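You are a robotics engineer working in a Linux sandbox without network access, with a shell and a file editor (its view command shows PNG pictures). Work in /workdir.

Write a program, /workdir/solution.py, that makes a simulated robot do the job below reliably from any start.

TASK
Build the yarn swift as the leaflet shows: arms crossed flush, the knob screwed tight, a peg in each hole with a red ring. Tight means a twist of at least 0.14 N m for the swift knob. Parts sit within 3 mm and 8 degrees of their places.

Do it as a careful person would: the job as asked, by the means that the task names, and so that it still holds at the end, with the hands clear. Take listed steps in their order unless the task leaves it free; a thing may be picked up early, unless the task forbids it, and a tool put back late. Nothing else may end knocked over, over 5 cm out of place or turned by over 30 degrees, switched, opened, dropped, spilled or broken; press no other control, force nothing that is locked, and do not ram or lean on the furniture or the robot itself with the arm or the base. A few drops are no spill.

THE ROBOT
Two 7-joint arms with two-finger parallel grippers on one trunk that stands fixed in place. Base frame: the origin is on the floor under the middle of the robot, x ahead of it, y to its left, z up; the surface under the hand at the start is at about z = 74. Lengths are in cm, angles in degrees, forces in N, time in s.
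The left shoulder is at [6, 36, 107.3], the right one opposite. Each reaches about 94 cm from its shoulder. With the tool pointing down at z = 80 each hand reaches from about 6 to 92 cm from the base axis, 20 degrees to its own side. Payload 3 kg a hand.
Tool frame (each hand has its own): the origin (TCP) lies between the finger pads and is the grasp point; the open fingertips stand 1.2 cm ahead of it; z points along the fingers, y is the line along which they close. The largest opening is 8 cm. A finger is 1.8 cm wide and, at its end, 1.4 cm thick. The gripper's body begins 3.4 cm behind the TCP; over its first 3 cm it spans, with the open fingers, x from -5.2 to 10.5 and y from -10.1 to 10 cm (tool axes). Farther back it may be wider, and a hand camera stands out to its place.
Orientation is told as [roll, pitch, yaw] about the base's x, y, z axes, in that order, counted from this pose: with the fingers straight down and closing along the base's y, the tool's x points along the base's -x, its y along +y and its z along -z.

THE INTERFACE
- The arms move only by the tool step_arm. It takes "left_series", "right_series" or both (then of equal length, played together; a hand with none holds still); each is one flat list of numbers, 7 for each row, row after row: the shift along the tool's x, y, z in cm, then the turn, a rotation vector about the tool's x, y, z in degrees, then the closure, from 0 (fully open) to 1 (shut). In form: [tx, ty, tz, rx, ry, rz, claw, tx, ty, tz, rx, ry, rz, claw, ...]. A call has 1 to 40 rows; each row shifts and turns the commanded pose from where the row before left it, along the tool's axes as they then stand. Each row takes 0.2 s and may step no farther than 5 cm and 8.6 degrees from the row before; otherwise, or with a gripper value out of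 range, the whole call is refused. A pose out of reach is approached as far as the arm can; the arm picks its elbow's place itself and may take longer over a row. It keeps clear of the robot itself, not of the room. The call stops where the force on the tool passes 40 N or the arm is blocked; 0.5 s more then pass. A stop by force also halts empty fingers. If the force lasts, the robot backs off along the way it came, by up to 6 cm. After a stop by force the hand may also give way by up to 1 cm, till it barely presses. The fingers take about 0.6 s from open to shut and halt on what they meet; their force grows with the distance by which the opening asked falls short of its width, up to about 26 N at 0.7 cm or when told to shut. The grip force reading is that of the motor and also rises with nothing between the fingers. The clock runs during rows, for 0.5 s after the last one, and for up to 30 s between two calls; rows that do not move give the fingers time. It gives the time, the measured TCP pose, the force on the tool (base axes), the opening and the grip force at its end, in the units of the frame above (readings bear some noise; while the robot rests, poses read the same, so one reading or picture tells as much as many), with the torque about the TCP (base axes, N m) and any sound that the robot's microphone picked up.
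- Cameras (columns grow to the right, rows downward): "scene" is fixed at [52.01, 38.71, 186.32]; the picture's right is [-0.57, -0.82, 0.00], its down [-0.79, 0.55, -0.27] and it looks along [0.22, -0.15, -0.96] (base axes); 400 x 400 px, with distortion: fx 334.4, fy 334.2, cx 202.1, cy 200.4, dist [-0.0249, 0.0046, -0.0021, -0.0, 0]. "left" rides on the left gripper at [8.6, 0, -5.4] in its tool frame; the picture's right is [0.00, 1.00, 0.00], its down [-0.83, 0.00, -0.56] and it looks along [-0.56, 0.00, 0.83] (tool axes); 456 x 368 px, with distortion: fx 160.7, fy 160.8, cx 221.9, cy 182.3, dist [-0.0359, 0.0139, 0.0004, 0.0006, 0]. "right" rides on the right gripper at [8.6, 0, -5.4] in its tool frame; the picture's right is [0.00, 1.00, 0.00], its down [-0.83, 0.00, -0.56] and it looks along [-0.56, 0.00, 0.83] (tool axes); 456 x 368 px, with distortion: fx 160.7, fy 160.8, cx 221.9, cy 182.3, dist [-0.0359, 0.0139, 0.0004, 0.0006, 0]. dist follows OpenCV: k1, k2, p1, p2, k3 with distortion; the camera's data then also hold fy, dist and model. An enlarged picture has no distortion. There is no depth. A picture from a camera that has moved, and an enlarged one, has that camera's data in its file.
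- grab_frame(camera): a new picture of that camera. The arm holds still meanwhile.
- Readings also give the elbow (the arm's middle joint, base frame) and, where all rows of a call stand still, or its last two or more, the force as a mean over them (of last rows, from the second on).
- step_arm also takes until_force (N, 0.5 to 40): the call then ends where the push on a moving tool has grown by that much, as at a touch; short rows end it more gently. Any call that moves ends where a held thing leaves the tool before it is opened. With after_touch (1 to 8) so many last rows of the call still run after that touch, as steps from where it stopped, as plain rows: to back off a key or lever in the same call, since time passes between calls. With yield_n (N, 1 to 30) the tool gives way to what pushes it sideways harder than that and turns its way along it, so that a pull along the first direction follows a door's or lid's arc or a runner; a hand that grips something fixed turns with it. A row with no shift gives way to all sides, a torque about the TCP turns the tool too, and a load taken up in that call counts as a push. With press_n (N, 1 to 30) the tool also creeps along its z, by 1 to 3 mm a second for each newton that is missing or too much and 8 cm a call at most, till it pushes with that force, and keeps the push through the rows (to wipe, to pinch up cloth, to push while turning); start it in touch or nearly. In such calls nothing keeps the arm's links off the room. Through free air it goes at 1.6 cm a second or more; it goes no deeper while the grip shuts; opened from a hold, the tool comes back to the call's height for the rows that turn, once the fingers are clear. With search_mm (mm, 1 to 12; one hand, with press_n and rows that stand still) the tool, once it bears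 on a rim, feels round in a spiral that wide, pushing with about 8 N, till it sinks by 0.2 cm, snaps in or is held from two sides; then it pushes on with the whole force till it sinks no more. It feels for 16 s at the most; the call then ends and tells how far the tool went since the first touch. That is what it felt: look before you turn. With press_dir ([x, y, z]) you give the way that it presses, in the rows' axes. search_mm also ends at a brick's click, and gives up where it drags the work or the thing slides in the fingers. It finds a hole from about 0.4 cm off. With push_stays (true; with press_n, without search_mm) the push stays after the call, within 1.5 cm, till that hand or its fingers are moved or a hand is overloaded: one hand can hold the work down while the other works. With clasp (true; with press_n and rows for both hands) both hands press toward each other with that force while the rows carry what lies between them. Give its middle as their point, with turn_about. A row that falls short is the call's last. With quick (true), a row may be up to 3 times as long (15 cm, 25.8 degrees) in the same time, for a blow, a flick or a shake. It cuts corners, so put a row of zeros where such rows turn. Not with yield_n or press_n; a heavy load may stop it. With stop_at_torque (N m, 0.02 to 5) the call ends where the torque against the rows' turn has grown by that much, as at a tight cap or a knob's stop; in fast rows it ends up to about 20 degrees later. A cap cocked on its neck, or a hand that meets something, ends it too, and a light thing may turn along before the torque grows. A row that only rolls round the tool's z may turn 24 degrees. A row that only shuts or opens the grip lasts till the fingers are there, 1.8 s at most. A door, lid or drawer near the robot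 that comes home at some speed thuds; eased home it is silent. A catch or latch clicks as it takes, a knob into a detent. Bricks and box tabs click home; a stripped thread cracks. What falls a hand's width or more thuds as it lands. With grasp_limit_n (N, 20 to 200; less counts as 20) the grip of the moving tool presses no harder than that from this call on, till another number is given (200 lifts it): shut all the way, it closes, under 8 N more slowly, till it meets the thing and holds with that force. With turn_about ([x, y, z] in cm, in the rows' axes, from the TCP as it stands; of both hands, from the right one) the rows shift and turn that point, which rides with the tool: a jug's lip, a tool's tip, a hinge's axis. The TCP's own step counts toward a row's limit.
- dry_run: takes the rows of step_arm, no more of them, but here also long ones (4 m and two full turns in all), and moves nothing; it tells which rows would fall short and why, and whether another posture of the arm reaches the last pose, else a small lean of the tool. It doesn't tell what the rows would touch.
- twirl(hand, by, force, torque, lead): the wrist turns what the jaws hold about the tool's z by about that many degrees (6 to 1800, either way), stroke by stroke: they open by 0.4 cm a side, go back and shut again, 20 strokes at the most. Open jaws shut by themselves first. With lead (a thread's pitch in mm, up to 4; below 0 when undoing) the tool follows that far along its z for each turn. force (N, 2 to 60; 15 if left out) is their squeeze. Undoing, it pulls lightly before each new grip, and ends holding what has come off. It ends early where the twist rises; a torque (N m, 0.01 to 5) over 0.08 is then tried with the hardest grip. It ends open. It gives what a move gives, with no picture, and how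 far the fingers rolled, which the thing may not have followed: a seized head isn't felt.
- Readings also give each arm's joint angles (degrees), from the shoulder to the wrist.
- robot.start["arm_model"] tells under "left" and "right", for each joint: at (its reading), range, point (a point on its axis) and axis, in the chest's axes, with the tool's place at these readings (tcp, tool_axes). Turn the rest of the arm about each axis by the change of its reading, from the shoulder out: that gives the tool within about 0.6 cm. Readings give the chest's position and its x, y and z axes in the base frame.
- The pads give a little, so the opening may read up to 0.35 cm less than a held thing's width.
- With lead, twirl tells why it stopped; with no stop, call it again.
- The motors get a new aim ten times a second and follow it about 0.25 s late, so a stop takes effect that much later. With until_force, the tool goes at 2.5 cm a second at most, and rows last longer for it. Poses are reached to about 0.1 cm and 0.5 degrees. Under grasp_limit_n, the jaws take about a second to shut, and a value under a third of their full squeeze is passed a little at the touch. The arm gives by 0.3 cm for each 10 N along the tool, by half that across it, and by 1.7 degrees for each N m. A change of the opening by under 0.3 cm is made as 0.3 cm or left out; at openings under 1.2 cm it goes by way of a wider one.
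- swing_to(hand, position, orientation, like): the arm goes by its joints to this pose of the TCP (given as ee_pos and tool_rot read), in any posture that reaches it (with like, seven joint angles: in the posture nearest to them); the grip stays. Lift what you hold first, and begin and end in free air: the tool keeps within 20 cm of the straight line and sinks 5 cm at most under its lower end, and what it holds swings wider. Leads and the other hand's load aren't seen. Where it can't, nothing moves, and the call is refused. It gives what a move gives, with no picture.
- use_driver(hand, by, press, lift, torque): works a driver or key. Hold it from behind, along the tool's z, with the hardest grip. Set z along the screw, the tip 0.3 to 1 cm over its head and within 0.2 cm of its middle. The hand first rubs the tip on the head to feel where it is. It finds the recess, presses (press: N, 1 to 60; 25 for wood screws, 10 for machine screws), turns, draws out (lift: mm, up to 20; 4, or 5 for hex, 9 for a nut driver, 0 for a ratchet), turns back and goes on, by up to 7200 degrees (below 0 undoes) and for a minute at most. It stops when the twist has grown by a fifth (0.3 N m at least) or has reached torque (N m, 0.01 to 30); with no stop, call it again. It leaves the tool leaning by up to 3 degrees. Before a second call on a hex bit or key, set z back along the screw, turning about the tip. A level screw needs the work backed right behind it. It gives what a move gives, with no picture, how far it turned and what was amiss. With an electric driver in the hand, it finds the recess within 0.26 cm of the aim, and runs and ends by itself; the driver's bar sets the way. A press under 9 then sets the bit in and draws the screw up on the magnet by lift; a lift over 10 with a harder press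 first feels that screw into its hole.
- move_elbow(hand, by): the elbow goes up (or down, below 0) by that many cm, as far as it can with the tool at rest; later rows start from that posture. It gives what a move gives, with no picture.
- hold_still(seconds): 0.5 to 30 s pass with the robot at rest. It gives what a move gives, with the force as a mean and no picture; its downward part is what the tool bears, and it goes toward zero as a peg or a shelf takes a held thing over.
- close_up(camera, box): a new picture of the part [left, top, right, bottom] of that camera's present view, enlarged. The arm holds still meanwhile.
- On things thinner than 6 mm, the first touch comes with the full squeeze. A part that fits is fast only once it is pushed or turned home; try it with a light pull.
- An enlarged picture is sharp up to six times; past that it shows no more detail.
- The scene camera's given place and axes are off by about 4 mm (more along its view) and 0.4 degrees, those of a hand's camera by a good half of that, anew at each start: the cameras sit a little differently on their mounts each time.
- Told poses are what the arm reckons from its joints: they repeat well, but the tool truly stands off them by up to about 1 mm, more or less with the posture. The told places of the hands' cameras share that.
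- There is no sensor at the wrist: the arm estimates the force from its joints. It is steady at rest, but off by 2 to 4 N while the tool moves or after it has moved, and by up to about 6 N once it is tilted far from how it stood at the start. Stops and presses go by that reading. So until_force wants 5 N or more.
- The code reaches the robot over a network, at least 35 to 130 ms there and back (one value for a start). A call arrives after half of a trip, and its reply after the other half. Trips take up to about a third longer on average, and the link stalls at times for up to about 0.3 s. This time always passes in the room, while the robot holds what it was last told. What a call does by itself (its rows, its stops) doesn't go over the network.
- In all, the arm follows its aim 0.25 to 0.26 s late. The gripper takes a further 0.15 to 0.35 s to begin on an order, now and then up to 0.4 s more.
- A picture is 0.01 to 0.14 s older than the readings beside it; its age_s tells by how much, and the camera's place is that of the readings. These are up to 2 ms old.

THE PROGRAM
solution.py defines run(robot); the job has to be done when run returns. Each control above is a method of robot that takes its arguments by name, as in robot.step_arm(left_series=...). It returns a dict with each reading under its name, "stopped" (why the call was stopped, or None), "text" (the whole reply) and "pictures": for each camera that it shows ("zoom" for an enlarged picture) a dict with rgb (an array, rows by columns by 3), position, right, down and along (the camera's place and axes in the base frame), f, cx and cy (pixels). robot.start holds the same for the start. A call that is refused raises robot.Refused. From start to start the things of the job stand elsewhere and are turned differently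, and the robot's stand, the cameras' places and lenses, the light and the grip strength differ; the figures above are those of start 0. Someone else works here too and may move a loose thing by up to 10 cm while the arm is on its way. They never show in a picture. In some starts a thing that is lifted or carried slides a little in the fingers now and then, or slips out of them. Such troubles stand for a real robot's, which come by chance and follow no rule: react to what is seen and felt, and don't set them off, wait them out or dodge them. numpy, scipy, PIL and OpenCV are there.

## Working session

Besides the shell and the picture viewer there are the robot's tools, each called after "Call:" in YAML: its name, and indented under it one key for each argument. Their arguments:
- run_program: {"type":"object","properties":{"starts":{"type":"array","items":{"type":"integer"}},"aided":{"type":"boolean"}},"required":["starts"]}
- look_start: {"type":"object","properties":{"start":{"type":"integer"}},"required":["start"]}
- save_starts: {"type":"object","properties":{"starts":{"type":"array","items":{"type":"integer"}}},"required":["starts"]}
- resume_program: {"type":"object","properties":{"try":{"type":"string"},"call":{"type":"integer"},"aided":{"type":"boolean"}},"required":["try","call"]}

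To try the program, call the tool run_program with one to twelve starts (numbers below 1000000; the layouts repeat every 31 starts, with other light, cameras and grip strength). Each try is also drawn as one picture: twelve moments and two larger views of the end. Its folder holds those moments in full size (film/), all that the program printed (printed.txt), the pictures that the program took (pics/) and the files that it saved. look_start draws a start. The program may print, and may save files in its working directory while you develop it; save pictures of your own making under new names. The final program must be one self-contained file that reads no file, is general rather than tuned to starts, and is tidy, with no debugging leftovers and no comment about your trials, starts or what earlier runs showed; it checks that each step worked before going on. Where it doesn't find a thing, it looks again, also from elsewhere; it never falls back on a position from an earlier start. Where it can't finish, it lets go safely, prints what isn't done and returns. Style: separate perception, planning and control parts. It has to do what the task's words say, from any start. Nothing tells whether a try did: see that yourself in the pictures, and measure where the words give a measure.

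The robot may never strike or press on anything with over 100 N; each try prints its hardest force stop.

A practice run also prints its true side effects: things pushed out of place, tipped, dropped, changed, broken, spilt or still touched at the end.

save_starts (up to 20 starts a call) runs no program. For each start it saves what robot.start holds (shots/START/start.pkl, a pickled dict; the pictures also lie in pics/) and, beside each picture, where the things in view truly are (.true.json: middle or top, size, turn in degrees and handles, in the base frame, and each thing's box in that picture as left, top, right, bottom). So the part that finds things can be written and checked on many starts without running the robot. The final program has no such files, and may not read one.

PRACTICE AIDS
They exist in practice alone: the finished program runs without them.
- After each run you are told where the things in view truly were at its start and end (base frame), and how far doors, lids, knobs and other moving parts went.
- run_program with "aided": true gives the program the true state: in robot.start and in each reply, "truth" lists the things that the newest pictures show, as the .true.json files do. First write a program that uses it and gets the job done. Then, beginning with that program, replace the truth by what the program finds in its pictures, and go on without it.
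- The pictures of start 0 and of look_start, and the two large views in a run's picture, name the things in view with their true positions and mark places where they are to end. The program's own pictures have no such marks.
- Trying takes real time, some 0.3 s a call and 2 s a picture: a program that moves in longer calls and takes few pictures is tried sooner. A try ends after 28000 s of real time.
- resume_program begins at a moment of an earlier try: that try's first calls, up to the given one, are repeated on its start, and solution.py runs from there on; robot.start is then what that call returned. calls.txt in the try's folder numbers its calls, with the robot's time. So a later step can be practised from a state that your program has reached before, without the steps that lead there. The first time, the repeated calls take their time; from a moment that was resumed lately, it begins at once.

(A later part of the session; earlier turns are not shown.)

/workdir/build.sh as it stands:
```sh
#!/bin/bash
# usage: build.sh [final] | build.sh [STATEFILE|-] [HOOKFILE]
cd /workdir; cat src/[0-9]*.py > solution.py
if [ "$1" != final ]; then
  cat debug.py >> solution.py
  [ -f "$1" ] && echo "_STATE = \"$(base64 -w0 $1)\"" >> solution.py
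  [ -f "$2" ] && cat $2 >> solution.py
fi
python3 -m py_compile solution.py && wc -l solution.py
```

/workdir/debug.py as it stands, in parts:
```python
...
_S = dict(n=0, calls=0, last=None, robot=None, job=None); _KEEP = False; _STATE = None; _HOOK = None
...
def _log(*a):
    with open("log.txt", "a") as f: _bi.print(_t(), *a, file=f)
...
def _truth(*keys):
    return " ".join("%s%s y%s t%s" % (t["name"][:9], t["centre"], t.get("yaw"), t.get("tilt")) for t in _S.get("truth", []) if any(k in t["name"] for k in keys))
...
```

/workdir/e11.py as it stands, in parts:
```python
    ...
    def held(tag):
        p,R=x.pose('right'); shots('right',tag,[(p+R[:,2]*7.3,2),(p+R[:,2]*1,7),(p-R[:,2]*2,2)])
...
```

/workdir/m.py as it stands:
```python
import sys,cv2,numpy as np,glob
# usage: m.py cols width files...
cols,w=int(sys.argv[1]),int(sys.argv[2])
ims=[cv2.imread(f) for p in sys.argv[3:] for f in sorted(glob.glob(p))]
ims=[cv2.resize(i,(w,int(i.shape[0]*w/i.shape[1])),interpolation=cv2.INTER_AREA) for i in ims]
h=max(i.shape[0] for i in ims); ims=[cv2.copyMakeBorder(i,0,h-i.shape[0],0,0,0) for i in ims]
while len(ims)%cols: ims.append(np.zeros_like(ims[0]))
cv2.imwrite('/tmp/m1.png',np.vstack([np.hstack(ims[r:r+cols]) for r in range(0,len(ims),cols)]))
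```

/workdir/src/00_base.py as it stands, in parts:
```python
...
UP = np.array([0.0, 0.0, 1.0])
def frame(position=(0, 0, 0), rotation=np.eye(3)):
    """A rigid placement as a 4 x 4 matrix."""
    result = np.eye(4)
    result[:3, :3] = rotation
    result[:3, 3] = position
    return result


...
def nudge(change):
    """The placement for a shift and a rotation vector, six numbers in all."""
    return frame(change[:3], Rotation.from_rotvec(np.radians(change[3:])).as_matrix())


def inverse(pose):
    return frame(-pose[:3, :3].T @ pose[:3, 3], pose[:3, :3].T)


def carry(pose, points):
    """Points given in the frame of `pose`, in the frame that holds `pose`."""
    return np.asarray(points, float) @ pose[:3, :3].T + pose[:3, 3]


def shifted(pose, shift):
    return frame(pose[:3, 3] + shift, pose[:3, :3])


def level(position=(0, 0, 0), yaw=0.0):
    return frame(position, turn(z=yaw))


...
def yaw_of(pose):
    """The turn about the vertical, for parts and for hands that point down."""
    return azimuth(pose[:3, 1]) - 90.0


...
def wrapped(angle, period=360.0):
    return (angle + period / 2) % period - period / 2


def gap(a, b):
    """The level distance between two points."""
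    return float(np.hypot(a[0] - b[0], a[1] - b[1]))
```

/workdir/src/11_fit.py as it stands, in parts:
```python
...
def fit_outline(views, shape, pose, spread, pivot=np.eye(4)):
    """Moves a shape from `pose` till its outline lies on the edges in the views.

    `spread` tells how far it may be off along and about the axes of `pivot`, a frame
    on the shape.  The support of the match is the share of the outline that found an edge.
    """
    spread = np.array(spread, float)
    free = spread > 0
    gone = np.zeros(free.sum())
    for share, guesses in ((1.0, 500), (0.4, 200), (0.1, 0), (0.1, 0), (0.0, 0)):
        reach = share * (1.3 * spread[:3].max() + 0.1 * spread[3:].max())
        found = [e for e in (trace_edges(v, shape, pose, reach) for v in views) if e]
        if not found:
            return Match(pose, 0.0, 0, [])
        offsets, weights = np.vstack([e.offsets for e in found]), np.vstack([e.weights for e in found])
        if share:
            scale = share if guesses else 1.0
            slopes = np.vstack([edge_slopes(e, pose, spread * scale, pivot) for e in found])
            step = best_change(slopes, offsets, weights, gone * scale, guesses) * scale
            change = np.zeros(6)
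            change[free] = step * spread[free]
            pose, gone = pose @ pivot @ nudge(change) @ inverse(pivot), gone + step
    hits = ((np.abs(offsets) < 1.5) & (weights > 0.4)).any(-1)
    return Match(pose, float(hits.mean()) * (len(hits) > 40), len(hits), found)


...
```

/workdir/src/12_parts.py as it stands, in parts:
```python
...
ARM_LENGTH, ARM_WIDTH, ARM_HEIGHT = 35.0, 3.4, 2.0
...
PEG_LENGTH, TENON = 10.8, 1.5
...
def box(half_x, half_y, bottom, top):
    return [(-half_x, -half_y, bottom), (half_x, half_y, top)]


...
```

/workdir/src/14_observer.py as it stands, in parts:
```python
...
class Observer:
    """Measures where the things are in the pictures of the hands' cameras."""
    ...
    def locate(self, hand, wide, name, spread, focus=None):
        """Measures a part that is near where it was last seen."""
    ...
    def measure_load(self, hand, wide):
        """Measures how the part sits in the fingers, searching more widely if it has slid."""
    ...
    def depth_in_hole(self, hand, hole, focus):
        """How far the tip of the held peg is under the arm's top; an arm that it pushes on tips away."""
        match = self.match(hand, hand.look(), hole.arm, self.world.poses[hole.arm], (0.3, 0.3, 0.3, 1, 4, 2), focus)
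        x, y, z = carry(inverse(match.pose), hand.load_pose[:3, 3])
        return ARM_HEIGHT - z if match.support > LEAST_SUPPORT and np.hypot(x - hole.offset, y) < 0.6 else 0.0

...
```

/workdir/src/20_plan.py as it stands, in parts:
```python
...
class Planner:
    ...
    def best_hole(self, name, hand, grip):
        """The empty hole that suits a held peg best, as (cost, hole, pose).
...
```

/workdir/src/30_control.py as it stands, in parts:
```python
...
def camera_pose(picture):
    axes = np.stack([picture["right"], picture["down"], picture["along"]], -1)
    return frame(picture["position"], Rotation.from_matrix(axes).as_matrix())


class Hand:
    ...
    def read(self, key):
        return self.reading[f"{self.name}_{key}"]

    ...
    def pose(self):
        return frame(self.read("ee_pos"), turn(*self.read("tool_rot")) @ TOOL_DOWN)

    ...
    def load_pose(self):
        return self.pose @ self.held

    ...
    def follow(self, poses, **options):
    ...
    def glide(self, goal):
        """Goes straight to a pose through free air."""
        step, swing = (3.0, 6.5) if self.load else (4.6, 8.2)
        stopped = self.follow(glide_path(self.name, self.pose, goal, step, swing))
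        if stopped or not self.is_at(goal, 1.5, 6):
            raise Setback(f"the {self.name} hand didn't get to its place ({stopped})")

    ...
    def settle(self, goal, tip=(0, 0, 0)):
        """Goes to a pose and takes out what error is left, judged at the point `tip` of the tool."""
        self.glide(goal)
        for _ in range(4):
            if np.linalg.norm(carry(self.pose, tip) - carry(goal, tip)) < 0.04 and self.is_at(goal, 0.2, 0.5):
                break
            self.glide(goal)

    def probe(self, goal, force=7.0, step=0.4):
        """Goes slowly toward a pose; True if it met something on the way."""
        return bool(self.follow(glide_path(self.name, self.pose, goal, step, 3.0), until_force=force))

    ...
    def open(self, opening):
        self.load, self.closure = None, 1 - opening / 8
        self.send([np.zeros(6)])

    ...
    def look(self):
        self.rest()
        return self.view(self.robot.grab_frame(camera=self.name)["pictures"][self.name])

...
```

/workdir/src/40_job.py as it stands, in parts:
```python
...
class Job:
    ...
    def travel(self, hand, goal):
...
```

```bash
cd /workdir && python3 m.py 1 1500 runs/029_start4/f108.jpg runs/029_start4/f109.jpg runs/029_start4/f110.jpg; awk '$1>=875 && $1<=888' runs/029_start4/joints.txt | cut -c1-120
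```

```text
877 right [69.59, 1.14, 89.26] [-0.1, 1.9, 42.4] [25.7, 46.3, 6.5, 75.4, -6.0, 60.5, -9.1] [31.29, -22.8, 123.19]
878 right [69.61, 1.26, 89.46] [-0.2, 1.8, 41.9] [25.8, 46.2, 6.5, 75.3, -5.9, 60.5, -8.5] [31.19, -22.82, 123.31]
879 right [69.58, 1.18, 89.35] [0.2, 1.4, 42.4] [25.5, 45.9, 6.7, 76.1, -5.8, 59.7, -9.2] [31.2, -22.9, 123.39]
880 right [69.59, 1.16, 89.34] [-0.2, 1.8, 41.9] [25.8, 46.1, 6.4, 75.6, -5.9, 60.3, -8.5] [31.21, -22.78, 123.3]
881 right [69.57, 1.17, 89.3] [0.3, 2.1, 41.9] [25.6, 46.4, 6.6, 75.1, -5.7, 60.9, -8.8] [31.3, -22.81, 123.1]
882 right [69.51, 1.19, 88.65] [0.2, 2.1, 41.9] [25.7, 46.7, 6.6, 75.5, -5.8, 60.2, -8.6] [31.39, -22.71, 123.01]
886 right [69.52, 1.14, 90.15] [0.1, 1.4, 41.9] [25.5, 45.1, 6.7, 76.2, -5.6, 60.4, -8.7] [30.99, -23.0, 123.8]
```

View /tmp/m1.png

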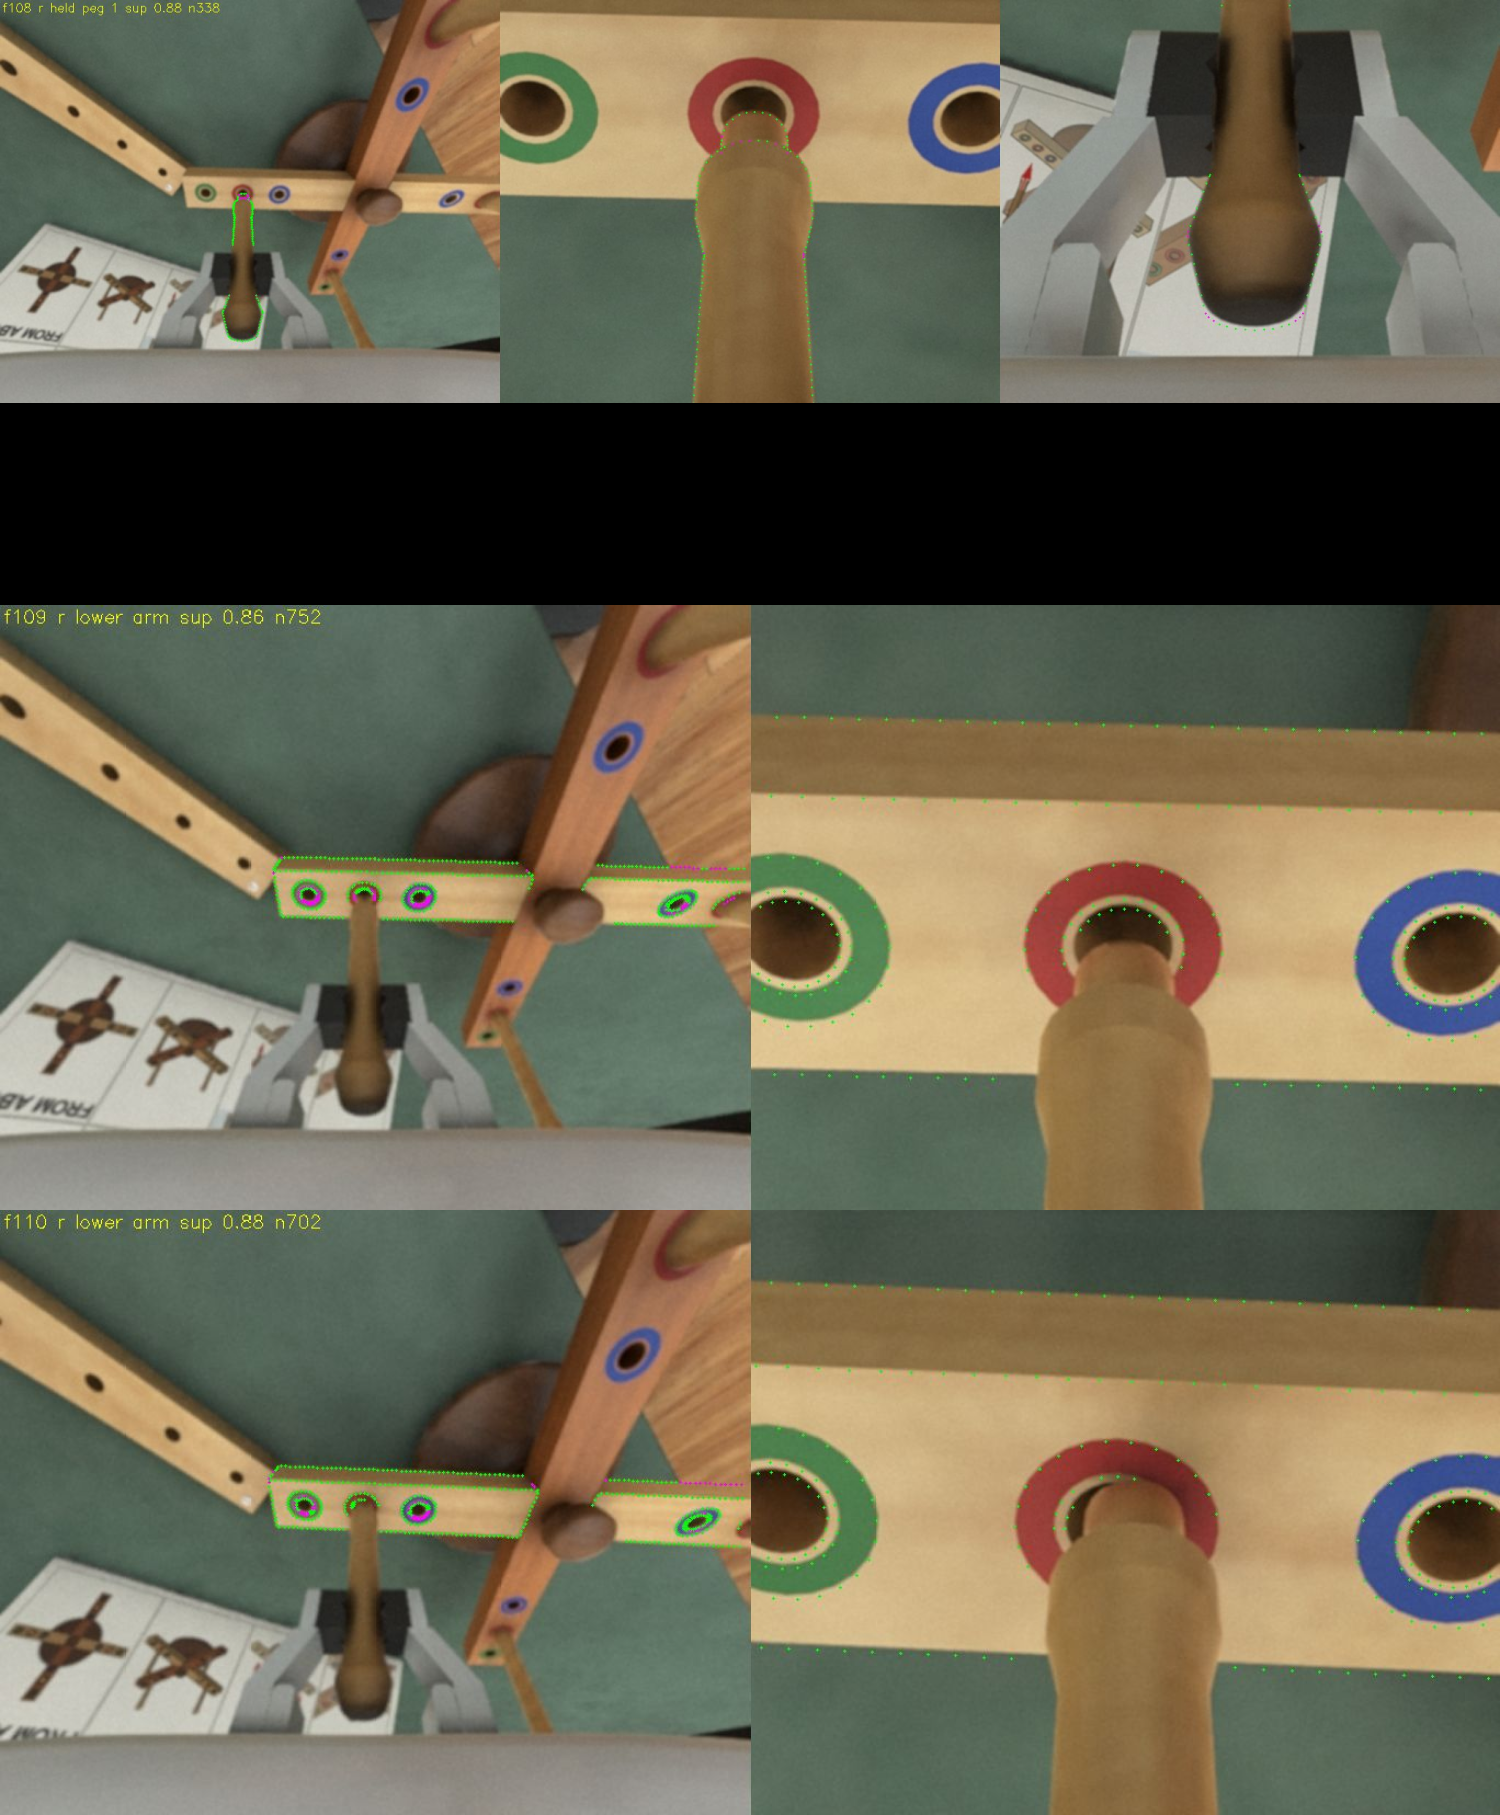

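```bash
cd /workdir && cat > h1.py <<'EOF'
def _hook(job):
    robot = job.robot; hand = job.hands["right"]; hand.closure = 1.0
    start = hand.pose
    for i in range(12):
        r = robot.grab_frame(camera="scene")
        _log(i, hand.read("ee_pos"), hand.read("contact_force"), _truth("peg", "foot", "arm").replace("skein ", "").replace("swift ", ""))
        r = robot.grab_frame(camera="right"); cv2.imwrite("x%02d.jpg" % i, r["pictures"]["right"]["rgb"][:, :, ::-1])
        hand.follow([shifted(start, 0.08 * (i + 1) * UP)], until_force=7)
    return True
_HOOK = _hook
EOF
./build.sh runs/029_start4/state859.z h1.py
```

```text
2482 solution.py
```

Call:
resume_program:
  try: "029_start4"
  call: 885
  aided: true

```text
start 4: the program ran to its end; ended at 1101 s after 39 calls; force stops 0; side effects: swift peg0 on the floor; swift peg3 is still touched; picture: runs/030_start4/film.png
truly, at the start (base frame, cm): swift foot middle [74.1, 10.9, 78.2], turned -155.0 degrees; bearing ring middle [83.7, -5.4, 74.5], turned -36.0 degrees; lower swift arm middle [75.3, 34.3, 75.0], turned 176.0 degrees; upper swift arm middle [83.9, 48.5, 75.0], turned 165.0 degrees; skein peg middle [76.0, -6.0, 79.9], turned -90.0 degrees; skein peg middle [76.0, -11.0, 79.9], turned -90.0 degrees; skein peg middle [76.0, -16.0, 79.9], turned -90.0 degrees; skein peg middle [76.0, -21.0, 79.9], turned -90.0 degrees; swift knob middle [64.5, -24.8, 75.3], turned -157.0 degrees
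truly, at the end (base frame, cm): swift foot middle [61.7, 10.3, 78.2], turned 112.0 degrees; lower swift arm middle [61.7, 10.3, 80.0], turned 129.0 degrees; upper swift arm middle [61.7, 10.3, 80.0], turned -142.0 degrees; skein peg middle [27.5, 17.3, 0.8], turned -34.0 degrees; skein peg middle [66.3, 24.6, 74.8], turned -163.0 degrees; skein peg middle [61.9, -12.3, 74.8], turned -155.0 degrees; skein peg middle [69.3, 1.0, 86.9], turned -63.0 degrees; swift knob middle [61.7, 10.3, 82.5], turned -53.0 degrees; leaflet middle [102.1, 6.8, 87.3], turned -76.0 degrees
```

```bash
cd /workdir && cut -c1-400 runs/030_start4/log.txt | head -30
```

```text
[ 863    0.0] 0 [69.5, 1.18, 88.65] [-0.8, 0.2, 1.2] foo[61.8, 10.2, 78.2] y112.0 t0 lower swi[61.8, 10.3, 80.1] y130.0 t2 upper swi[61.8, 10.3, 80.0] y-138.0 t2 peg[54.2, 19.2, 85.5] y116.0 t2 peg[71.0, 18.1, 84.9] y-4.0 t2 peg[52.9, 2.2, 85.0] y176.0 t2 peg[69.4, 1.1, 85.9] y-63.0 t0
[ 866 1089.0] 1 [69.51, 1.18, 88.64] [-0.9, 0.3, 1.2] foo[61.8, 10.2, 78.2] y112.0 t0 lower swi[61.8, 10.3, 80.1] y130.0 t2 upper swi[61.8, 10.3, 80.0] y-138.0 t2 peg[54.2, 19.2, 85.5] y116.0 t2 peg[71.0, 18.1, 84.9] y-4.0 t2 peg[52.9, 2.2, 85.0] y176.0 t2 peg[69.4, 1.1, 85.9] y-63.0 t0
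[ 869 1090.1] 2 [69.5, 1.1, 88.86] [-1.6, 1.0, 0.2] foo[61.7, 10.3, 78.2] y112.0 t0 lower swi[61.8, 10.3, 80.0] y129.0 t0 upper swi[61.7, 10.3, 80.0] y-141.0 t0 peg[54.4, 19.5, 84.9] y117.0 t2 peg[71.2, 18.4, 85.4] y-7.0 t8 peg[60.7, -10.6, 78.1] y-147.0 t108 peg[69.4, 1.0, 86.1] y-63.0 t1
[ 872 1091.2] 3 [69.51, 1.21, 88.83] [-0.6, 0.8, 0.1] foo[61.7, 10.3, 78.2] y112.0 t0 lower swi[61.7, 10.3, 80.0] y129.0 t0 upper swi[61.7, 10.3, 80.0] y-142.0 t0 peg[46.5, 8.9, 53.7] y-78.0 t67 peg[67.0, 24.8, 74.9] y-162.0 t89 peg[61.9, -12.3, 74.8] y-155.0 t90 peg[69.4, 1.1, 86.1] y-63.0 t1
[ 874 1092.4]    SOUND heard: thud
[ 875 1092.4] 4 [69.53, 1.13, 89.05] [-0.1, 1.0, -0.4] foo[61.7, 10.3, 78.2] y112.0 t0 lower swi[61.7, 10.3, 80.0] y129.0 t0 upper swi[61.7, 10.3, 80.0] y-142.0 t0 peg[28.2, 16.9, 0.8] y-34.0 t90 peg[66.3, 24.6, 74.8] y-163.0 t90 peg[61.9, -12.3, 74.8] y-155.0 t90 peg[69.4, 1.0, 86.3] y-63.0 t1
[ 878 1093.5] 5 [69.45, 1.24, 89.0] [-0.3, 0.5, -0.1] foo[61.7, 10.3, 78.2] y112.0 t0 lower swi[61.7, 10.3, 80.0] y129.0 t0 upper swi[61.7, 10.3, 80.0] y-142.0 t0 peg[27.5, 17.3, 0.8] y-34.0 t90 peg[66.3, 24.6, 74.8] y-163.0 t90 peg[61.9, -12.3, 74.8] y-155.0 t90 peg[69.3, 1.1, 86.3] y-63.0 t1
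[ 881 1094.6] 6 [69.54, 1.13, 89.11] [-0.6, 1.0, 0.4] foo[61.7, 10.3, 78.2] y112.0 t0 lower swi[61.7, 10.3, 80.0] y129.0 t0 upper swi[61.7, 10.3, 80.0] y-142.0 t0 peg[27.5, 17.3, 0.8] y-34.0 t90 peg[66.3, 24.6, 74.8] y-163.0 t90 peg[61.9, -12.3, 74.8] y-155.0 t90 peg[69.4, 1.0, 86.4] y-63.0 t1
[ 884 1095.7] 7 [69.45, 1.2, 89.2] [-0.1, 0.5, 0.3] foo[61.7, 10.3, 78.2] y112.0 t0 lower swi[61.7, 10.3, 80.0] y129.0 t0 upper swi[61.7, 10.3, 80.0] y-142.0 t0 peg[27.5, 17.3, 0.8] y-34.0 t90 peg[66.3, 24.6, 74.8] y-163.0 t90 peg[61.9, -12.3, 74.8] y-155.0 t90 peg[69.3, 1.1, 86.5] y-63.0 t1
[ 887 1096.8] 8 [69.57, 1.16, 89.33] [0.2, 0.1, -0.6] foo[61.7, 10.3, 78.2] y112.0 t0 lower swi[61.7, 10.3, 80.0] y129.0 t0 upper swi[61.7, 10.3, 80.0] y-142.0 t0 peg[27.5, 17.3, 0.8] y-34.0 t90 peg[66.3, 24.6, 74.8] y-163.0 t90 peg[61.9, -12.3, 74.8] y-155.0 t90 peg[69.4, 1.1, 86.6] y-63.0 t1
[ 890 1097.9] 9 [69.45, 1.23, 89.39] [0.4, 0.7, -0.8] foo[61.7, 10.3, 78.2] y112.0 t0 lower swi[61.7, 10.3, 80.0] y129.0 t0 upper swi[61.7, 10.3, 80.0] y-142.0 t0 peg[27.5, 17.3, 0.8] y-34.0 t90 peg[66.3, 24.6, 74.8] y-163.0 t90 peg[61.9, -12.3, 74.8] y-155.0 t90 peg[69.3, 1.1, 86.6] y-63.0 t1
[ 893 1099.0] 10 [69.51, 1.14, 89.42] [-0.2, 0.9, -0.8] foo[61.7, 10.3, 78.2] y112.0 t0 lower swi[61.7, 10.3, 80.0] y129.0 t0 upper swi[61.7, 10.3, 80.0] y-142.0 t0 peg[27.5, 17.3, 0.8] y-34.0 t90 peg[66.3, 24.6, 74.8] y-163.0 t90 peg[61.9, -12.3, 74.8] y-155.0 t90 peg[69.4, 1.0, 86.7] y-63.0 t1
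[ 896 1100.2] 11 [69.53, 1.23, 89.51] [-0.6, 1.0, -0.8] foo[61.7, 10.3, 78.2] y112.0 t0 lower swi[61.7, 10.3, 80.0] y129.0 t0 upper swi[61.7, 10.3, 80.0] y-142.0 t0 peg[27.5, 17.3, 0.8] y-34.0 t90 peg[66.3, 24.6, 74.8] y-163.0 t90 peg[61.9, -12.3, 74.8] y-155.0 t90 peg[69.4, 1.1, 86.8] y-63.0 t1
[ 898 1101.2] end
```

```bash
cd /workdir && cat > h1.py <<'EOF'
def _pegs():
    return [t for t in _S["truth"] if "peg" in t["name"]]
def _brief():
    A = [t for t in _S["truth"] if "arm" in t["name"]]
    return " ".join("y%.0f t%.0f" % (t["yaw"], t["tilt"]) for t in A) + " | " + " ".join("z%.1f t%.0f" % (t["centre"][2], t["tilt"]) for t in _pegs())
def _hook(job):
    robot = job.robot; hand = job.hands["right"]; world = job.world
    _, hole, seat = job.planner.best_hole(hand.load, hand.name, hand.grip)
    focus = [np.add(box(1.7, 1.7, 0.5, ARM_HEIGHT), (hole.offset, 0, 0))]
    job.travel(hand, shifted(seat, (TENON + 3) * UP) @ hand.grip)
    wide = job.look(hand); job.observer.measure_load(hand, wide)
    arm = job.observer.locate(hand, wide, hole.arm, (0.5, 0.5, 0.2, 1, 1, 3), focus)
    top = frame(carry(arm, (np.sign(hole.offset) * 10.3, 0, 2)), seat[:3, :3]); top[2, 3] = 81.0
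    hand.settle(shifted(top, 0.3 * UP) @ hand.grip)
    for depth in np.repeat([0.1, 0.2, 0.3, 0.4, 0.55], 6):
        hand.probe(shifted(top, -depth * UP) @ hand.grip, step=0.15)
        robot.grab_frame(camera="scene"); a = _brief(); z = hand.load_pose[2, 3]
        hand.probe(shifted(top, 0.3 * UP) @ hand.grip, step=0.15)
        robot.grab_frame(camera="scene")
        _log(depth, "tip %.2f" % z, a, "->", _brief())
        if any(t["tilt"] > 10 for t in _pegs()): break
    return True
_HOOK = _hook
EOF
python3 - <<'EOF'
def sub(p,a,b):
    s=open(p).read(); assert s.count(a)==1,(p,a,s.count(a)); open(p,'w').write(s.replace(a,b))
sub('/workdir/src/11_fit.py','''            pose, gone = pose @ pivot @ nudge(change) @ inverse(pivot), gone + step
''','''            pose, gone = rigid(pose @ pivot @ nudge(change) @ inverse(pivot)), gone + step
''')
sub('/workdir/src/00_base.py','''def inverse(pose):''','''def rigid(pose):
    """The pose, rid of the rounding errors that would make it stretch or shear."""
    return frame(pose[:3, 3], Rotation.from_matrix(pose[:3, :3]).as_matrix())


def inverse(pose):''')
sub('/workdir/src/30_control.py','''    return frame(picture["position"], Rotation.from_matrix(axes).as_matrix())''','''    return rigid(frame(picture["position"], axes))''')
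EOF
./build.sh runs/029_start4/state859.z h1.py
```

```text
2500 solution.py
```

Call:
resume_program:
  try: "029_start4"
  call: 859
  aided: true

```text
start 4: the program ran to its end; ended at 1196 s after 135 calls; force stops 0; side effects: swift peg3 is still touched; picture: runs/031_start4/film.png
truly, at the start (base frame, cm): swift foot middle [74.1, 10.9, 78.2], turned -155.0 degrees; bearing ring middle [83.7, -5.4, 74.5], turned -36.0 degrees; lower swift arm middle [75.3, 34.3, 75.0], turned 176.0 degrees; upper swift arm middle [83.9, 48.5, 75.0], turned 165.0 degrees; skein peg middle [76.0, -6.0, 79.9], turned -90.0 degrees; skein peg middle [76.0, -11.0, 79.9], turned -90.0 degrees; skein peg middle [76.0, -16.0, 79.9], turned -90.0 degrees; skein peg middle [76.0, -21.0, 79.9], turned -90.0 degrees; swift knob middle [64.5, -24.8, 75.3], turned -157.0 degrees
truly, at the end (base frame, cm): swift foot middle [61.8, 10.2, 78.2], turned 112.0 degrees; lower swift arm middle [61.8, 10.3, 80.0], turned 130.0 degrees; upper swift arm middle [61.7, 10.3, 80.0], turned -140.0 degrees; skein peg middle [54.0, 19.5, 84.9], turned 115.0 degrees; skein peg middle [71.0, 18.0, 84.9], turned -6.0 degrees; skein peg middle [52.5, 2.6, 84.9], turned 174.0 degrees; skein peg middle [68.4, 2.4, 86.6], turned -63.0 degrees; swift knob middle [61.8, 10.2, 82.5], turned -53.0 degrees; leaflet middle [102.1, 6.8, 87.3], turned -76.0 degrees
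```

```bash
cd /workdir && cut -c1-200 runs/031_start4/log.txt | head -40
```

```text
[ 868 1069.3]    f106 r held peg 1 sup 0.87 n336 [69.99  1.45 84.06] y42.1 l1.9 d [0.14 0.01 0.13] [ 0.02 -1.61  0.  ]
[ 869 1069.3]    f107 r lower arm sup 0.86 n904 [61.81 10.28 79.01] y-49.5 l0.2 d [-0.1  -0.12  0.01] [-0.16 -0.16 -1.45]
[ 878 1078.2] 0.1 tip 81.02 y130 t0 y-138 t0 | z84.9 t0 z84.9 t0 z84.9 t0 z86.4 t0 -> y130 t0 y-138 t0 | z84.9 t0 z84.9 t0 z84.9 t0 z86.6 t1
[ 882 1081.8] 0.1 tip 80.97 y130 t0 y-138 t0 | z84.9 t0 z84.9 t0 z84.9 t0 z86.4 t0 -> y130 t0 y-138 t0 | z84.9 t0 z84.9 t0 z84.9 t0 z86.6 t0
[ 886 1085.3] 0.1 tip 80.94 y130 t0 y-138 t0 | z85.0 t0 z84.9 t0 z84.9 t0 z86.3 t1 -> y130 t0 y-138 t0 | z84.9 t0 z84.9 t0 z84.9 t0 z86.7 t0
[ 890 1088.9] 0.1 tip 80.94 y130 t1 y-139 t1 | z85.0 t1 z84.9 t1 z84.9 t1 z86.3 t0 -> y130 t0 y-139 t0 | z84.9 t0 z84.9 t0 z84.9 t0 z86.6 t1
[ 894 1092.4] 0.1 tip 80.92 y130 t1 y-139 t1 | z85.0 t1 z84.9 t1 z84.9 t1 z86.3 t0 -> y130 t0 y-139 t0 | z84.9 t0 z84.9 t0 z84.9 t0 z86.6 t0
[ 898 1096.0] 0.1 tip 80.92 y130 t0 y-139 t0 | z85.0 t0 z84.9 t0 z84.9 t0 z86.3 t1 -> y130 t0 y-139 t0 | z84.9 t0 z84.9 t0 z84.9 t0 z86.6 t0
[ 902 1099.7] 0.2 tip 80.87 y130 t1 y-139 t1 | z85.1 t1 z84.9 t1 z84.9 t1 z86.3 t0 -> y130 t0 y-139 t0 | z84.9 t0 z84.9 t0 z84.9 t0 z86.7 t1
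[ 906 1103.6] 0.2 tip 80.79 y130 t2 y-139 t2 | z85.2 t2 z84.9 t2 z84.9 t2 z86.2 t1 -> y130 t0 y-139 t0 | z84.9 t0 z84.9 t0 z84.9 t0 z86.7 t0
[ 910 1107.5] 0.2 tip 80.74 y130 t2 y-139 t2 | z85.3 t2 z84.9 t2 z84.9 t2 z86.1 t1 -> y130 t0 y-139 t0 | z84.9 t0 z84.9 t0 z84.9 t0 z86.7 t0
[ 914 1111.3] 0.2 tip 80.88 y130 t1 y-139 t1 | z85.1 t1 z84.9 t1 z84.9 t1 z86.3 t1 -> y130 t0 y-139 t0 | z84.9 t0 z84.9 t0 z84.9 t0 z86.6 t0
[ 918 1114.8] 0.2 tip 80.91 y130 t1 y-139 t1 | z85.0 t1 z84.9 t1 z84.9 t1 z86.3 t1 -> y130 t0 y-139 t0 | z84.9 t0 z84.9 t0 z84.9 t0 z86.6 t0
[ 922 1118.3] 0.2 tip 80.91 y130 t1 y-139 t1 | z85.1 t1 z84.9 t1 z84.9 t1 z86.3 t1 -> y130 t0 y-139 t0 | z84.9 t0 z84.9 t0 z84.9 t0 z86.6 t1
[ 926 1122.3] 0.3 tip 80.71 y130 t2 y-139 t2 | z85.4 t2 z84.9 t2 z84.9 t2 z86.1 t0 -> y130 t0 y-139 t0 | z84.9 t0 z84.9 t0 z84.9 t0 z86.7 t0
[ 930 1126.2] 0.3 tip 80.77 y130 t2 y-139 t2 | z85.3 t2 z84.9 t2 z84.9 t2 z86.2 t1 -> y130 t0 y-139 t0 | z84.9 t0 z84.9 t0 z84.9 t0 z86.6 t1
[ 934 1130.3] 0.3 tip 80.73 y130 t2 y-139 t2 | z85.4 t2 z84.9 t2 z85.0 t2 z86.1 t0 -> y130 t0 y-139 t0 | z84.9 t0 z84.9 t0 z84.9 t0 z86.6 t0
[ 938 1134.2] 0.3 tip 80.83 y130 t1 y-139 t1 | z85.2 t1 z84.9 t1 z84.9 t1 z86.2 t1 -> y130 t0 y-139 t0 | z84.9 t0 z84.9 t0 z84.9 t0 z86.6 t1
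[ 942 1138.2] 0.3 tip 80.74 y130 t2 y-139 t2 | z85.3 t2 z84.9 t2 z84.9 t2 z86.1 t0 -> y130 t0 y-139 t0 | z84.9 t0 z84.9 t0 z84.9 t0 z86.6 t0
[ 946 1142.1] 0.3 tip 80.79 y130 t2 y-139 t2 | z85.3 t2 z84.9 t2 z84.9 t2 z86.2 t1 -> y130 t0 y-139 t0 | z84.9 t0 z84.9 t0 z84.9 t0 z86.6 t0
[ 950 1146.4] 0.4 tip 80.62 y130 t3 y-139 t3 | z85.5 t3 z84.9 t3 z85.0 t3 z86.0 t1 -> y130 t0 y-139 t0 | z84.9 t0 z84.9 t0 z84.9 t0 z86.7 t0
[ 954 1150.8] 0.4 tip 80.64 y130 t2 y-139 t2 | z85.5 t2 z84.9 t2 z85.0 t2 z86.0 t1 -> y130 t0 y-139 t0 | z84.9 t0 z84.9 t0 z84.9 t0 z86.7 t0
[ 958 1155.1] 0.4 tip 80.70 y130 t2 y-139 t2 | z85.4 t2 z84.9 t2 z85.0 t2 z86.1 t0 -> y130 t0 y-139 t0 | z84.9 t0 z84.9 t0 z84.9 t0 z86.6 t0
[ 962 1159.5] 0.4 tip 80.64 y130 t2 y-139 t2 | z85.5 t2 z84.9 t2 z85.0 t2 z86.0 t0 -> y130 t0 y-139 t0 | z84.9 t0 z84.9 t0 z84.9 t0 z86.7 t0
[ 966 1163.8] 0.4 tip 80.68 y130 t2 y-139 t2 | z85.4 t2 z84.9 t2 z85.0 t2 z86.1 t0 -> y130 t0 y-139 t0 | z84.9 t0 z84.9 t0 z84.9 t0 z86.6 t0
[ 970 1168.2] 0.4 tip 80.64 y130 t3 y-139 t3 | z85.5 t3 z84.9 t3 z85.0 t3 z86.0 t0 -> y130 t0 y-139 t0 | z84.9 t0 z84.9 t0 z84.9 t0 z86.7 t0
[ 974 1173.0] 0.55 tip 80.51 y130 t3 y-139 t3 | z85.7 t3 z84.8 t3 z85.1 t3 z85.9 t0 -> y130 t0 y-139 t0 | z84.9 t0 z84.9 t0 z84.9 t0 z86.6 t0
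[ 978 1177.5] 0.55 tip 80.50 y130 t3 y-139 t3 | z85.7 t3 z84.8 t3 z85.0 t3 z85.9 t0 -> y130 t0 y-139 t0 | z84.9 t0 z84.9 t0 z84.9 t0 z86.7 t0
[ 982 1182.2] 0.55 tip 80.44 y130 t4 y-140 t4 | z85.8 t4 z84.8 t4 z85.1 t4 z85.8 t0 -> y130 t0 y-140 t0 | z84.9 t0 z84.9 t0 z84.9 t0 z86.6 t0
[ 986 1186.8] 0.55 tip 80.55 y130 t3 y-140 t3 | z85.6 t3 z84.8 t3 z85.0 t3 z85.9 t1 -> y130 t0 y-140 t0 | z84.9 t0 z84.9 t0 z84.9 t0 z86.6 t0
[ 990 1191.4] 0.55 tip 80.54 y130 t3 y-140 t3 | z85.6 t3 z84.8 t3 z85.1 t3 z85.9 t1 -> y130 t0 y-140 t0 | z84.9 t0 z84.9 t0 z84.9 t0 z86.6 t1
[ 994 1196.1] 0.55 tip 80.51 y130 t3 y-140 t3 | z85.7 t3 z84.8 t3 z85.1 t3 z85.9 t0 -> y130 t0 y-140 t0 | z84.9 t0 z84.9 t0 z84.9 t0 z86.6 t0
[ 994 1196.1] end
```

```bash
cd /workdir && cat > h2.py <<'EOF'
def _pegs():
    return [t for t in _S["truth"] if "peg" in t["name"]]
def _brief():
    A = [t for t in _S["truth"] if "arm" in t["name"]]
    return " ".join("y%.0f t%.0f" % (t["yaw"], t["tilt"]) for t in A) + " | " + " ".join("%.0f" % (t["tilt"]) for t in _pegs())
_PLAN = [(0, 0)] * 4 + [(r, t) for m in (0.1, 0.15, 0.2, 0.27) for r, t in ((m, 0), (-m, 0), (0, m), (0, -m))] * 2
def _hook(job):
    robot = job.robot; hand = job.hands["right"]; world = job.world
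    Observer.match = _match
    _, hole, seat = job.planner.best_hole(hand.load, hand.name, hand.grip)
    focus = [np.add(box(1.7, 1.7, 0.5, ARM_HEIGHT), (hole.offset, 0, 0))]
    job.travel(hand, shifted(seat, (TENON + 3) * UP) @ hand.grip)
    for k, (r, t) in enumerate([(None, None)] + _PLAN):
        wide = hand.look(); job.observer.measure_load(hand, wide)
        arm = job.observer.locate(hand, wide, hole.arm, (0.5, 0.5, 0.2, 1, 1, 3), focus)
        seat = frame(world.hole(hole.arm, hole.offset).position, seat[:3, :3])
        if r is None:
            hand.settle(shifted(seat, (TENON + 0.5) * UP) @ hand.grip, hand.held[:3, 3]); continue
        out = arm[:3, 0] * np.sign(hole.offset); side = np.cross(UP, out)
        aim = shifted(seat, r * out + t * side)
        hand.settle(shifted(aim, (TENON + 0.15) * UP) @ hand.grip, hand.held[:3, 3])
        e0 = hand.load_pose[:3, 3] - seat[:3, 3]
        hand.probe(shifted(aim, (TENON - 0.5) * UP) @ hand.grip, step=0.15)
        e1 = hand.load_pose[:3, 3] - seat[:3, 3]
        d = Observer.__dict__["depth_in_hole"](job.observer, hand, hole, focus); a = _brief(); b = ""
        if d > 0.3:
            hand.probe(shifted(aim, 0.05 * UP) @ hand.grip, step=0.15); robot.grab_frame(camera="scene"); b = _brief()
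        hand.probe(shifted(aim, (TENON + 0.5) * UP) @ hand.grip, step=0.15); robot.grab_frame(camera="scene")
        _log("ZZ r%.2f t%.2f  e0 %.2f %.2f e1 %.2f %.2f depth %.2f" % (r, t, e0 @ out, e0 @ side, e1 @ out, e1 @ side, d), a, ">", b, ">", _brief())
        if any(t["tilt"] > 10 for t in _pegs()): break
    return True
_HOOK = _hook
EOF
./build.sh runs/029_start4/state859.z h2.py
```

```text
2509 solution.py
```

Call:
resume_program:
  try: "029_start4"
  call: 859
  aided: true

```text
start 4: the program ran to its end; ended at 1161 s after 114 calls; force stops 0; side effects: swift peg0 on the floor; swift peg3 is still touched; picture: runs/032_start4/film.png
truly, at the start (base frame, cm): swift foot middle [74.1, 10.9, 78.2], turned -155.0 degrees; bearing ring middle [83.7, -5.4, 74.5], turned -36.0 degrees; lower swift arm middle [75.3, 34.3, 75.0], turned 176.0 degrees; upper swift arm middle [83.9, 48.5, 75.0], turned 165.0 degrees; skein peg middle [76.0, -6.0, 79.9], turned -90.0 degrees; skein peg middle [76.0, -11.0, 79.9], turned -90.0 degrees; skein peg middle [76.0, -16.0, 79.9], turned -90.0 degrees; skein peg middle [76.0, -21.0, 79.9], turned -90.0 degrees; swift knob middle [64.5, -24.8, 75.3], turned -157.0 degrees
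truly, at the end (base frame, cm): swift foot middle [62.2, 10.6, 78.2], turned 112.0 degrees; lower swift arm middle [62.2, 10.6, 80.0], turned 130.0 degrees; upper swift arm middle [62.2, 10.6, 80.0], turned -140.0 degrees; skein peg middle [36.2, 22.6, 0.8], turned -93.0 degrees; skein peg middle [65.0, 20.4, 76.0], turned -50.0 degrees; skein peg middle [55.4, -7.7, 80.6], turned -162.0 degrees; skein peg middle [69.0, 0.8, 86.9], turned -63.0 degrees; swift knob middle [62.2, 10.6, 82.5], turned -53.0 degrees; leaflet middle [102.1, 6.8, 87.3], turned -76.0 degrees
```

```bash
cd /workdir && grep "ZZ\|SOUND\|STOP\|Error" runs/032_start4/log.txt | cut -c14-200 | head -50
```

```text
 ZZ r0.00 t0.00  e0 0.03 0.02 e1 -0.04 -0.04 depth 0.23 y130 t1 y-138 t1 | 1 1 1 0 >  > y130 t0 y-139 t0 | 0 0 0 1
 ZZ r0.00 t0.00  e0 0.03 -0.02 e1 0.00 0.01 depth 0.49 y130 t0 y-139 t0 | 0 0 0 1 > y130 t0 y-139 t0 | 0 0 0 1 > y130 t0 y-139 t0 | 0 0 0 0
 ZZ r0.00 t0.00  e0 0.05 0.02 e1 -0.02 0.00 depth 0.47 y129 t0 y-139 t0 | 0 0 0 0 > y129 t0 y-140 t0 | 0 0 0 0 > y129 t0 y-140 t0 | 0 0 0 0
 ZZ r0.00 t0.00  e0 -0.01 0.00 e1 0.06 -0.00 depth 0.47 y129 t0 y-140 t0 | 0 0 0 0 > y128 t0 y-140 t0 | 0 0 0 0 > y128 t0 y-140 t0 | 0 0 0 0
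 ZZ r0.10 t0.00  e0 0.12 0.05 e1 0.09 0.03 depth 0.48 y128 t0 y-140 t0 | 0 0 0 0 > y128 t0 y-140 t0 | 0 0 0 0 > y128 t0 y-140 t0 | 0 0 0 1
    SOUND heard: thud
 ZZ r-0.10 t0.00  e0 -0.07 -0.03 e1 -0.00 0.01 depth 0.26 y128 t1 y-141 t1 | 1 1 1 0 >  > y130 t0 y-140 t0 | 90 103 155 1
```

```bash
cd /workdir && cat > h2.py <<'EOF'
def _pegs():
    return [t for t in _S["truth"] if "peg" in t["name"]]
def _brief():
    A = [t for t in _S["truth"] if "arm" in t["name"]]
    return " ".join("y%.0f t%.0f" % (t["yaw"], t["tilt"]) for t in A) + " | " + " ".join("%.0f" % (t["tilt"]) for t in _pegs())
_G = [(0.06, 0), (0.12, 0), (0.18, 0), (0.24, 0), (0.06, .1), (0.06, -.1), (0.06, .17), (0.06, -.17), (0, 0), (-.06, 0), (-.12, 0), (-.18, 0)]
_PLAN = [(r, t, tw) for r, t in _G for tw in (40, 0, 40, 0)]
def _hook(job):
    robot = job.robot; hand = job.hands["right"]; world = job.world
    Observer.match = _match
    _, hole, seat = job.planner.best_hole(hand.load, hand.name, hand.grip)
    focus = [np.add(box(1.7, 1.7, 0.5, ARM_HEIGHT), (hole.offset, 0, 0))]
    job.travel(hand, shifted(seat, (TENON + 3) * UP) @ hand.grip)
    for k, (r, t, tw) in enumerate([(None, None, 0)] + _PLAN):
        wide = hand.look()
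        if k < 2 or k % 4 == 1: job.observer.measure_load(hand, wide)
        before = world.poses[hole.arm]
        arm = job.observer.locate(hand, wide, hole.arm, (0.8, 0.8, 0.2, 1, 1, 4), focus)
        if k > 1: _log("ZZ", txt, "> moved %.2f %.1f" % (gap(arm[:3, 3], before[:3, 3]), wrapped(yaw_of(arm) - yaw_of(before))), _brief().split("|")[1])
        seat = frame(world.hole(hole.arm, hole.offset).position, seat[:3, :3])
        if r is None:
            hand.settle(shifted(seat, (TENON + 0.5) * UP) @ hand.grip, hand.held[:3, 3]); continue
        out = arm[:3, 0] * np.sign(hole.offset); side = np.cross(UP, out)
        aim = shifted(seat, r * out + t * side)
        hand.settle(shifted(aim, (TENON + 0.15) * UP) @ level(yaw=tw / 2) @ hand.grip, hand.held[:3, 3])
        e0 = hand.load_pose[:3, 3] - seat[:3, 3]
        hand.follow([shifted(aim, (TENON + 0.15 - 0.7 * s) * UP) @ level(yaw=tw * (0.5 - s)) @ hand.grip for s in np.arange(1, 9) / 8], until_force=7)
        e1 = hand.load_pose[:3, 3] - seat[:3, 3]
        d = job.observer.depth_in_hole(hand, hole, focus)
        txt = "r%.2f t%.2f tw%d e0 %.2f %.2f e1 %.2f %.2f z%.2f depth %.2f %s" % (r, t, tw, e0 @ out, e0 @ side, e1 @ out, e1 @ side, TENON - e1[2], d, _brief().split("|")[0])
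        hand.probe(shifted(hand.pose, 0.9 * UP), step=0.2)
        hand.glide(shifted(seat, (TENON + 0.5) * UP) @ hand.grip)
    return True
_HOOK = _hook
EOF
./build.sh runs/029_start4/state859.z h2.py
```

```text
2511 solution.py
```

Call:
resume_program:
  try: "029_start4"
  call: 859
  aided: true

```text
start 4: the program ran to its end; ended at 1684 s after 659 calls; force stops 0; side effects: swift peg3 is still touched; picture: runs/033_start4/film.png
truly, at the start (base frame, cm): swift foot middle [74.1, 10.9, 78.2], turned -155.0 degrees; bearing ring middle [83.7, -5.4, 74.5], turned -36.0 degrees; lower swift arm middle [75.3, 34.3, 75.0], turned 176.0 degrees; upper swift arm middle [83.9, 48.5, 75.0], turned 165.0 degrees; skein peg middle [76.0, -6.0, 79.9], turned -90.0 degrees; skein peg middle [76.0, -11.0, 79.9], turned -90.0 degrees; skein peg middle [76.0, -16.0, 79.9], turned -90.0 degrees; skein peg middle [76.0, -21.0, 79.9], turned -90.0 degrees; swift knob middle [64.5, -24.8, 75.3], turned -157.0 degrees
truly, at the end (base frame, cm): swift foot middle [61.8, 10.1, 78.2], turned 111.0 degrees; lower swift arm middle [61.8, 10.1, 80.0], turned 126.0 degrees; upper swift arm middle [61.8, 10.1, 80.0], turned -144.0 degrees; skein peg middle [56.5, 19.5, 85.5], turned 83.0 degrees; skein peg middle [67.9, 22.1, 74.8], turned 32.0 degrees; skein peg middle [83.9, 9.0, 74.8], turned 136.0 degrees; skein peg middle [68.7, 0.3, 86.9], turned -63.0 degrees; swift knob middle [61.8, 10.1, 82.5], turned -54.0 degrees; leaflet middle [102.1, 6.8, 87.3], turned -76.0 degrees
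```

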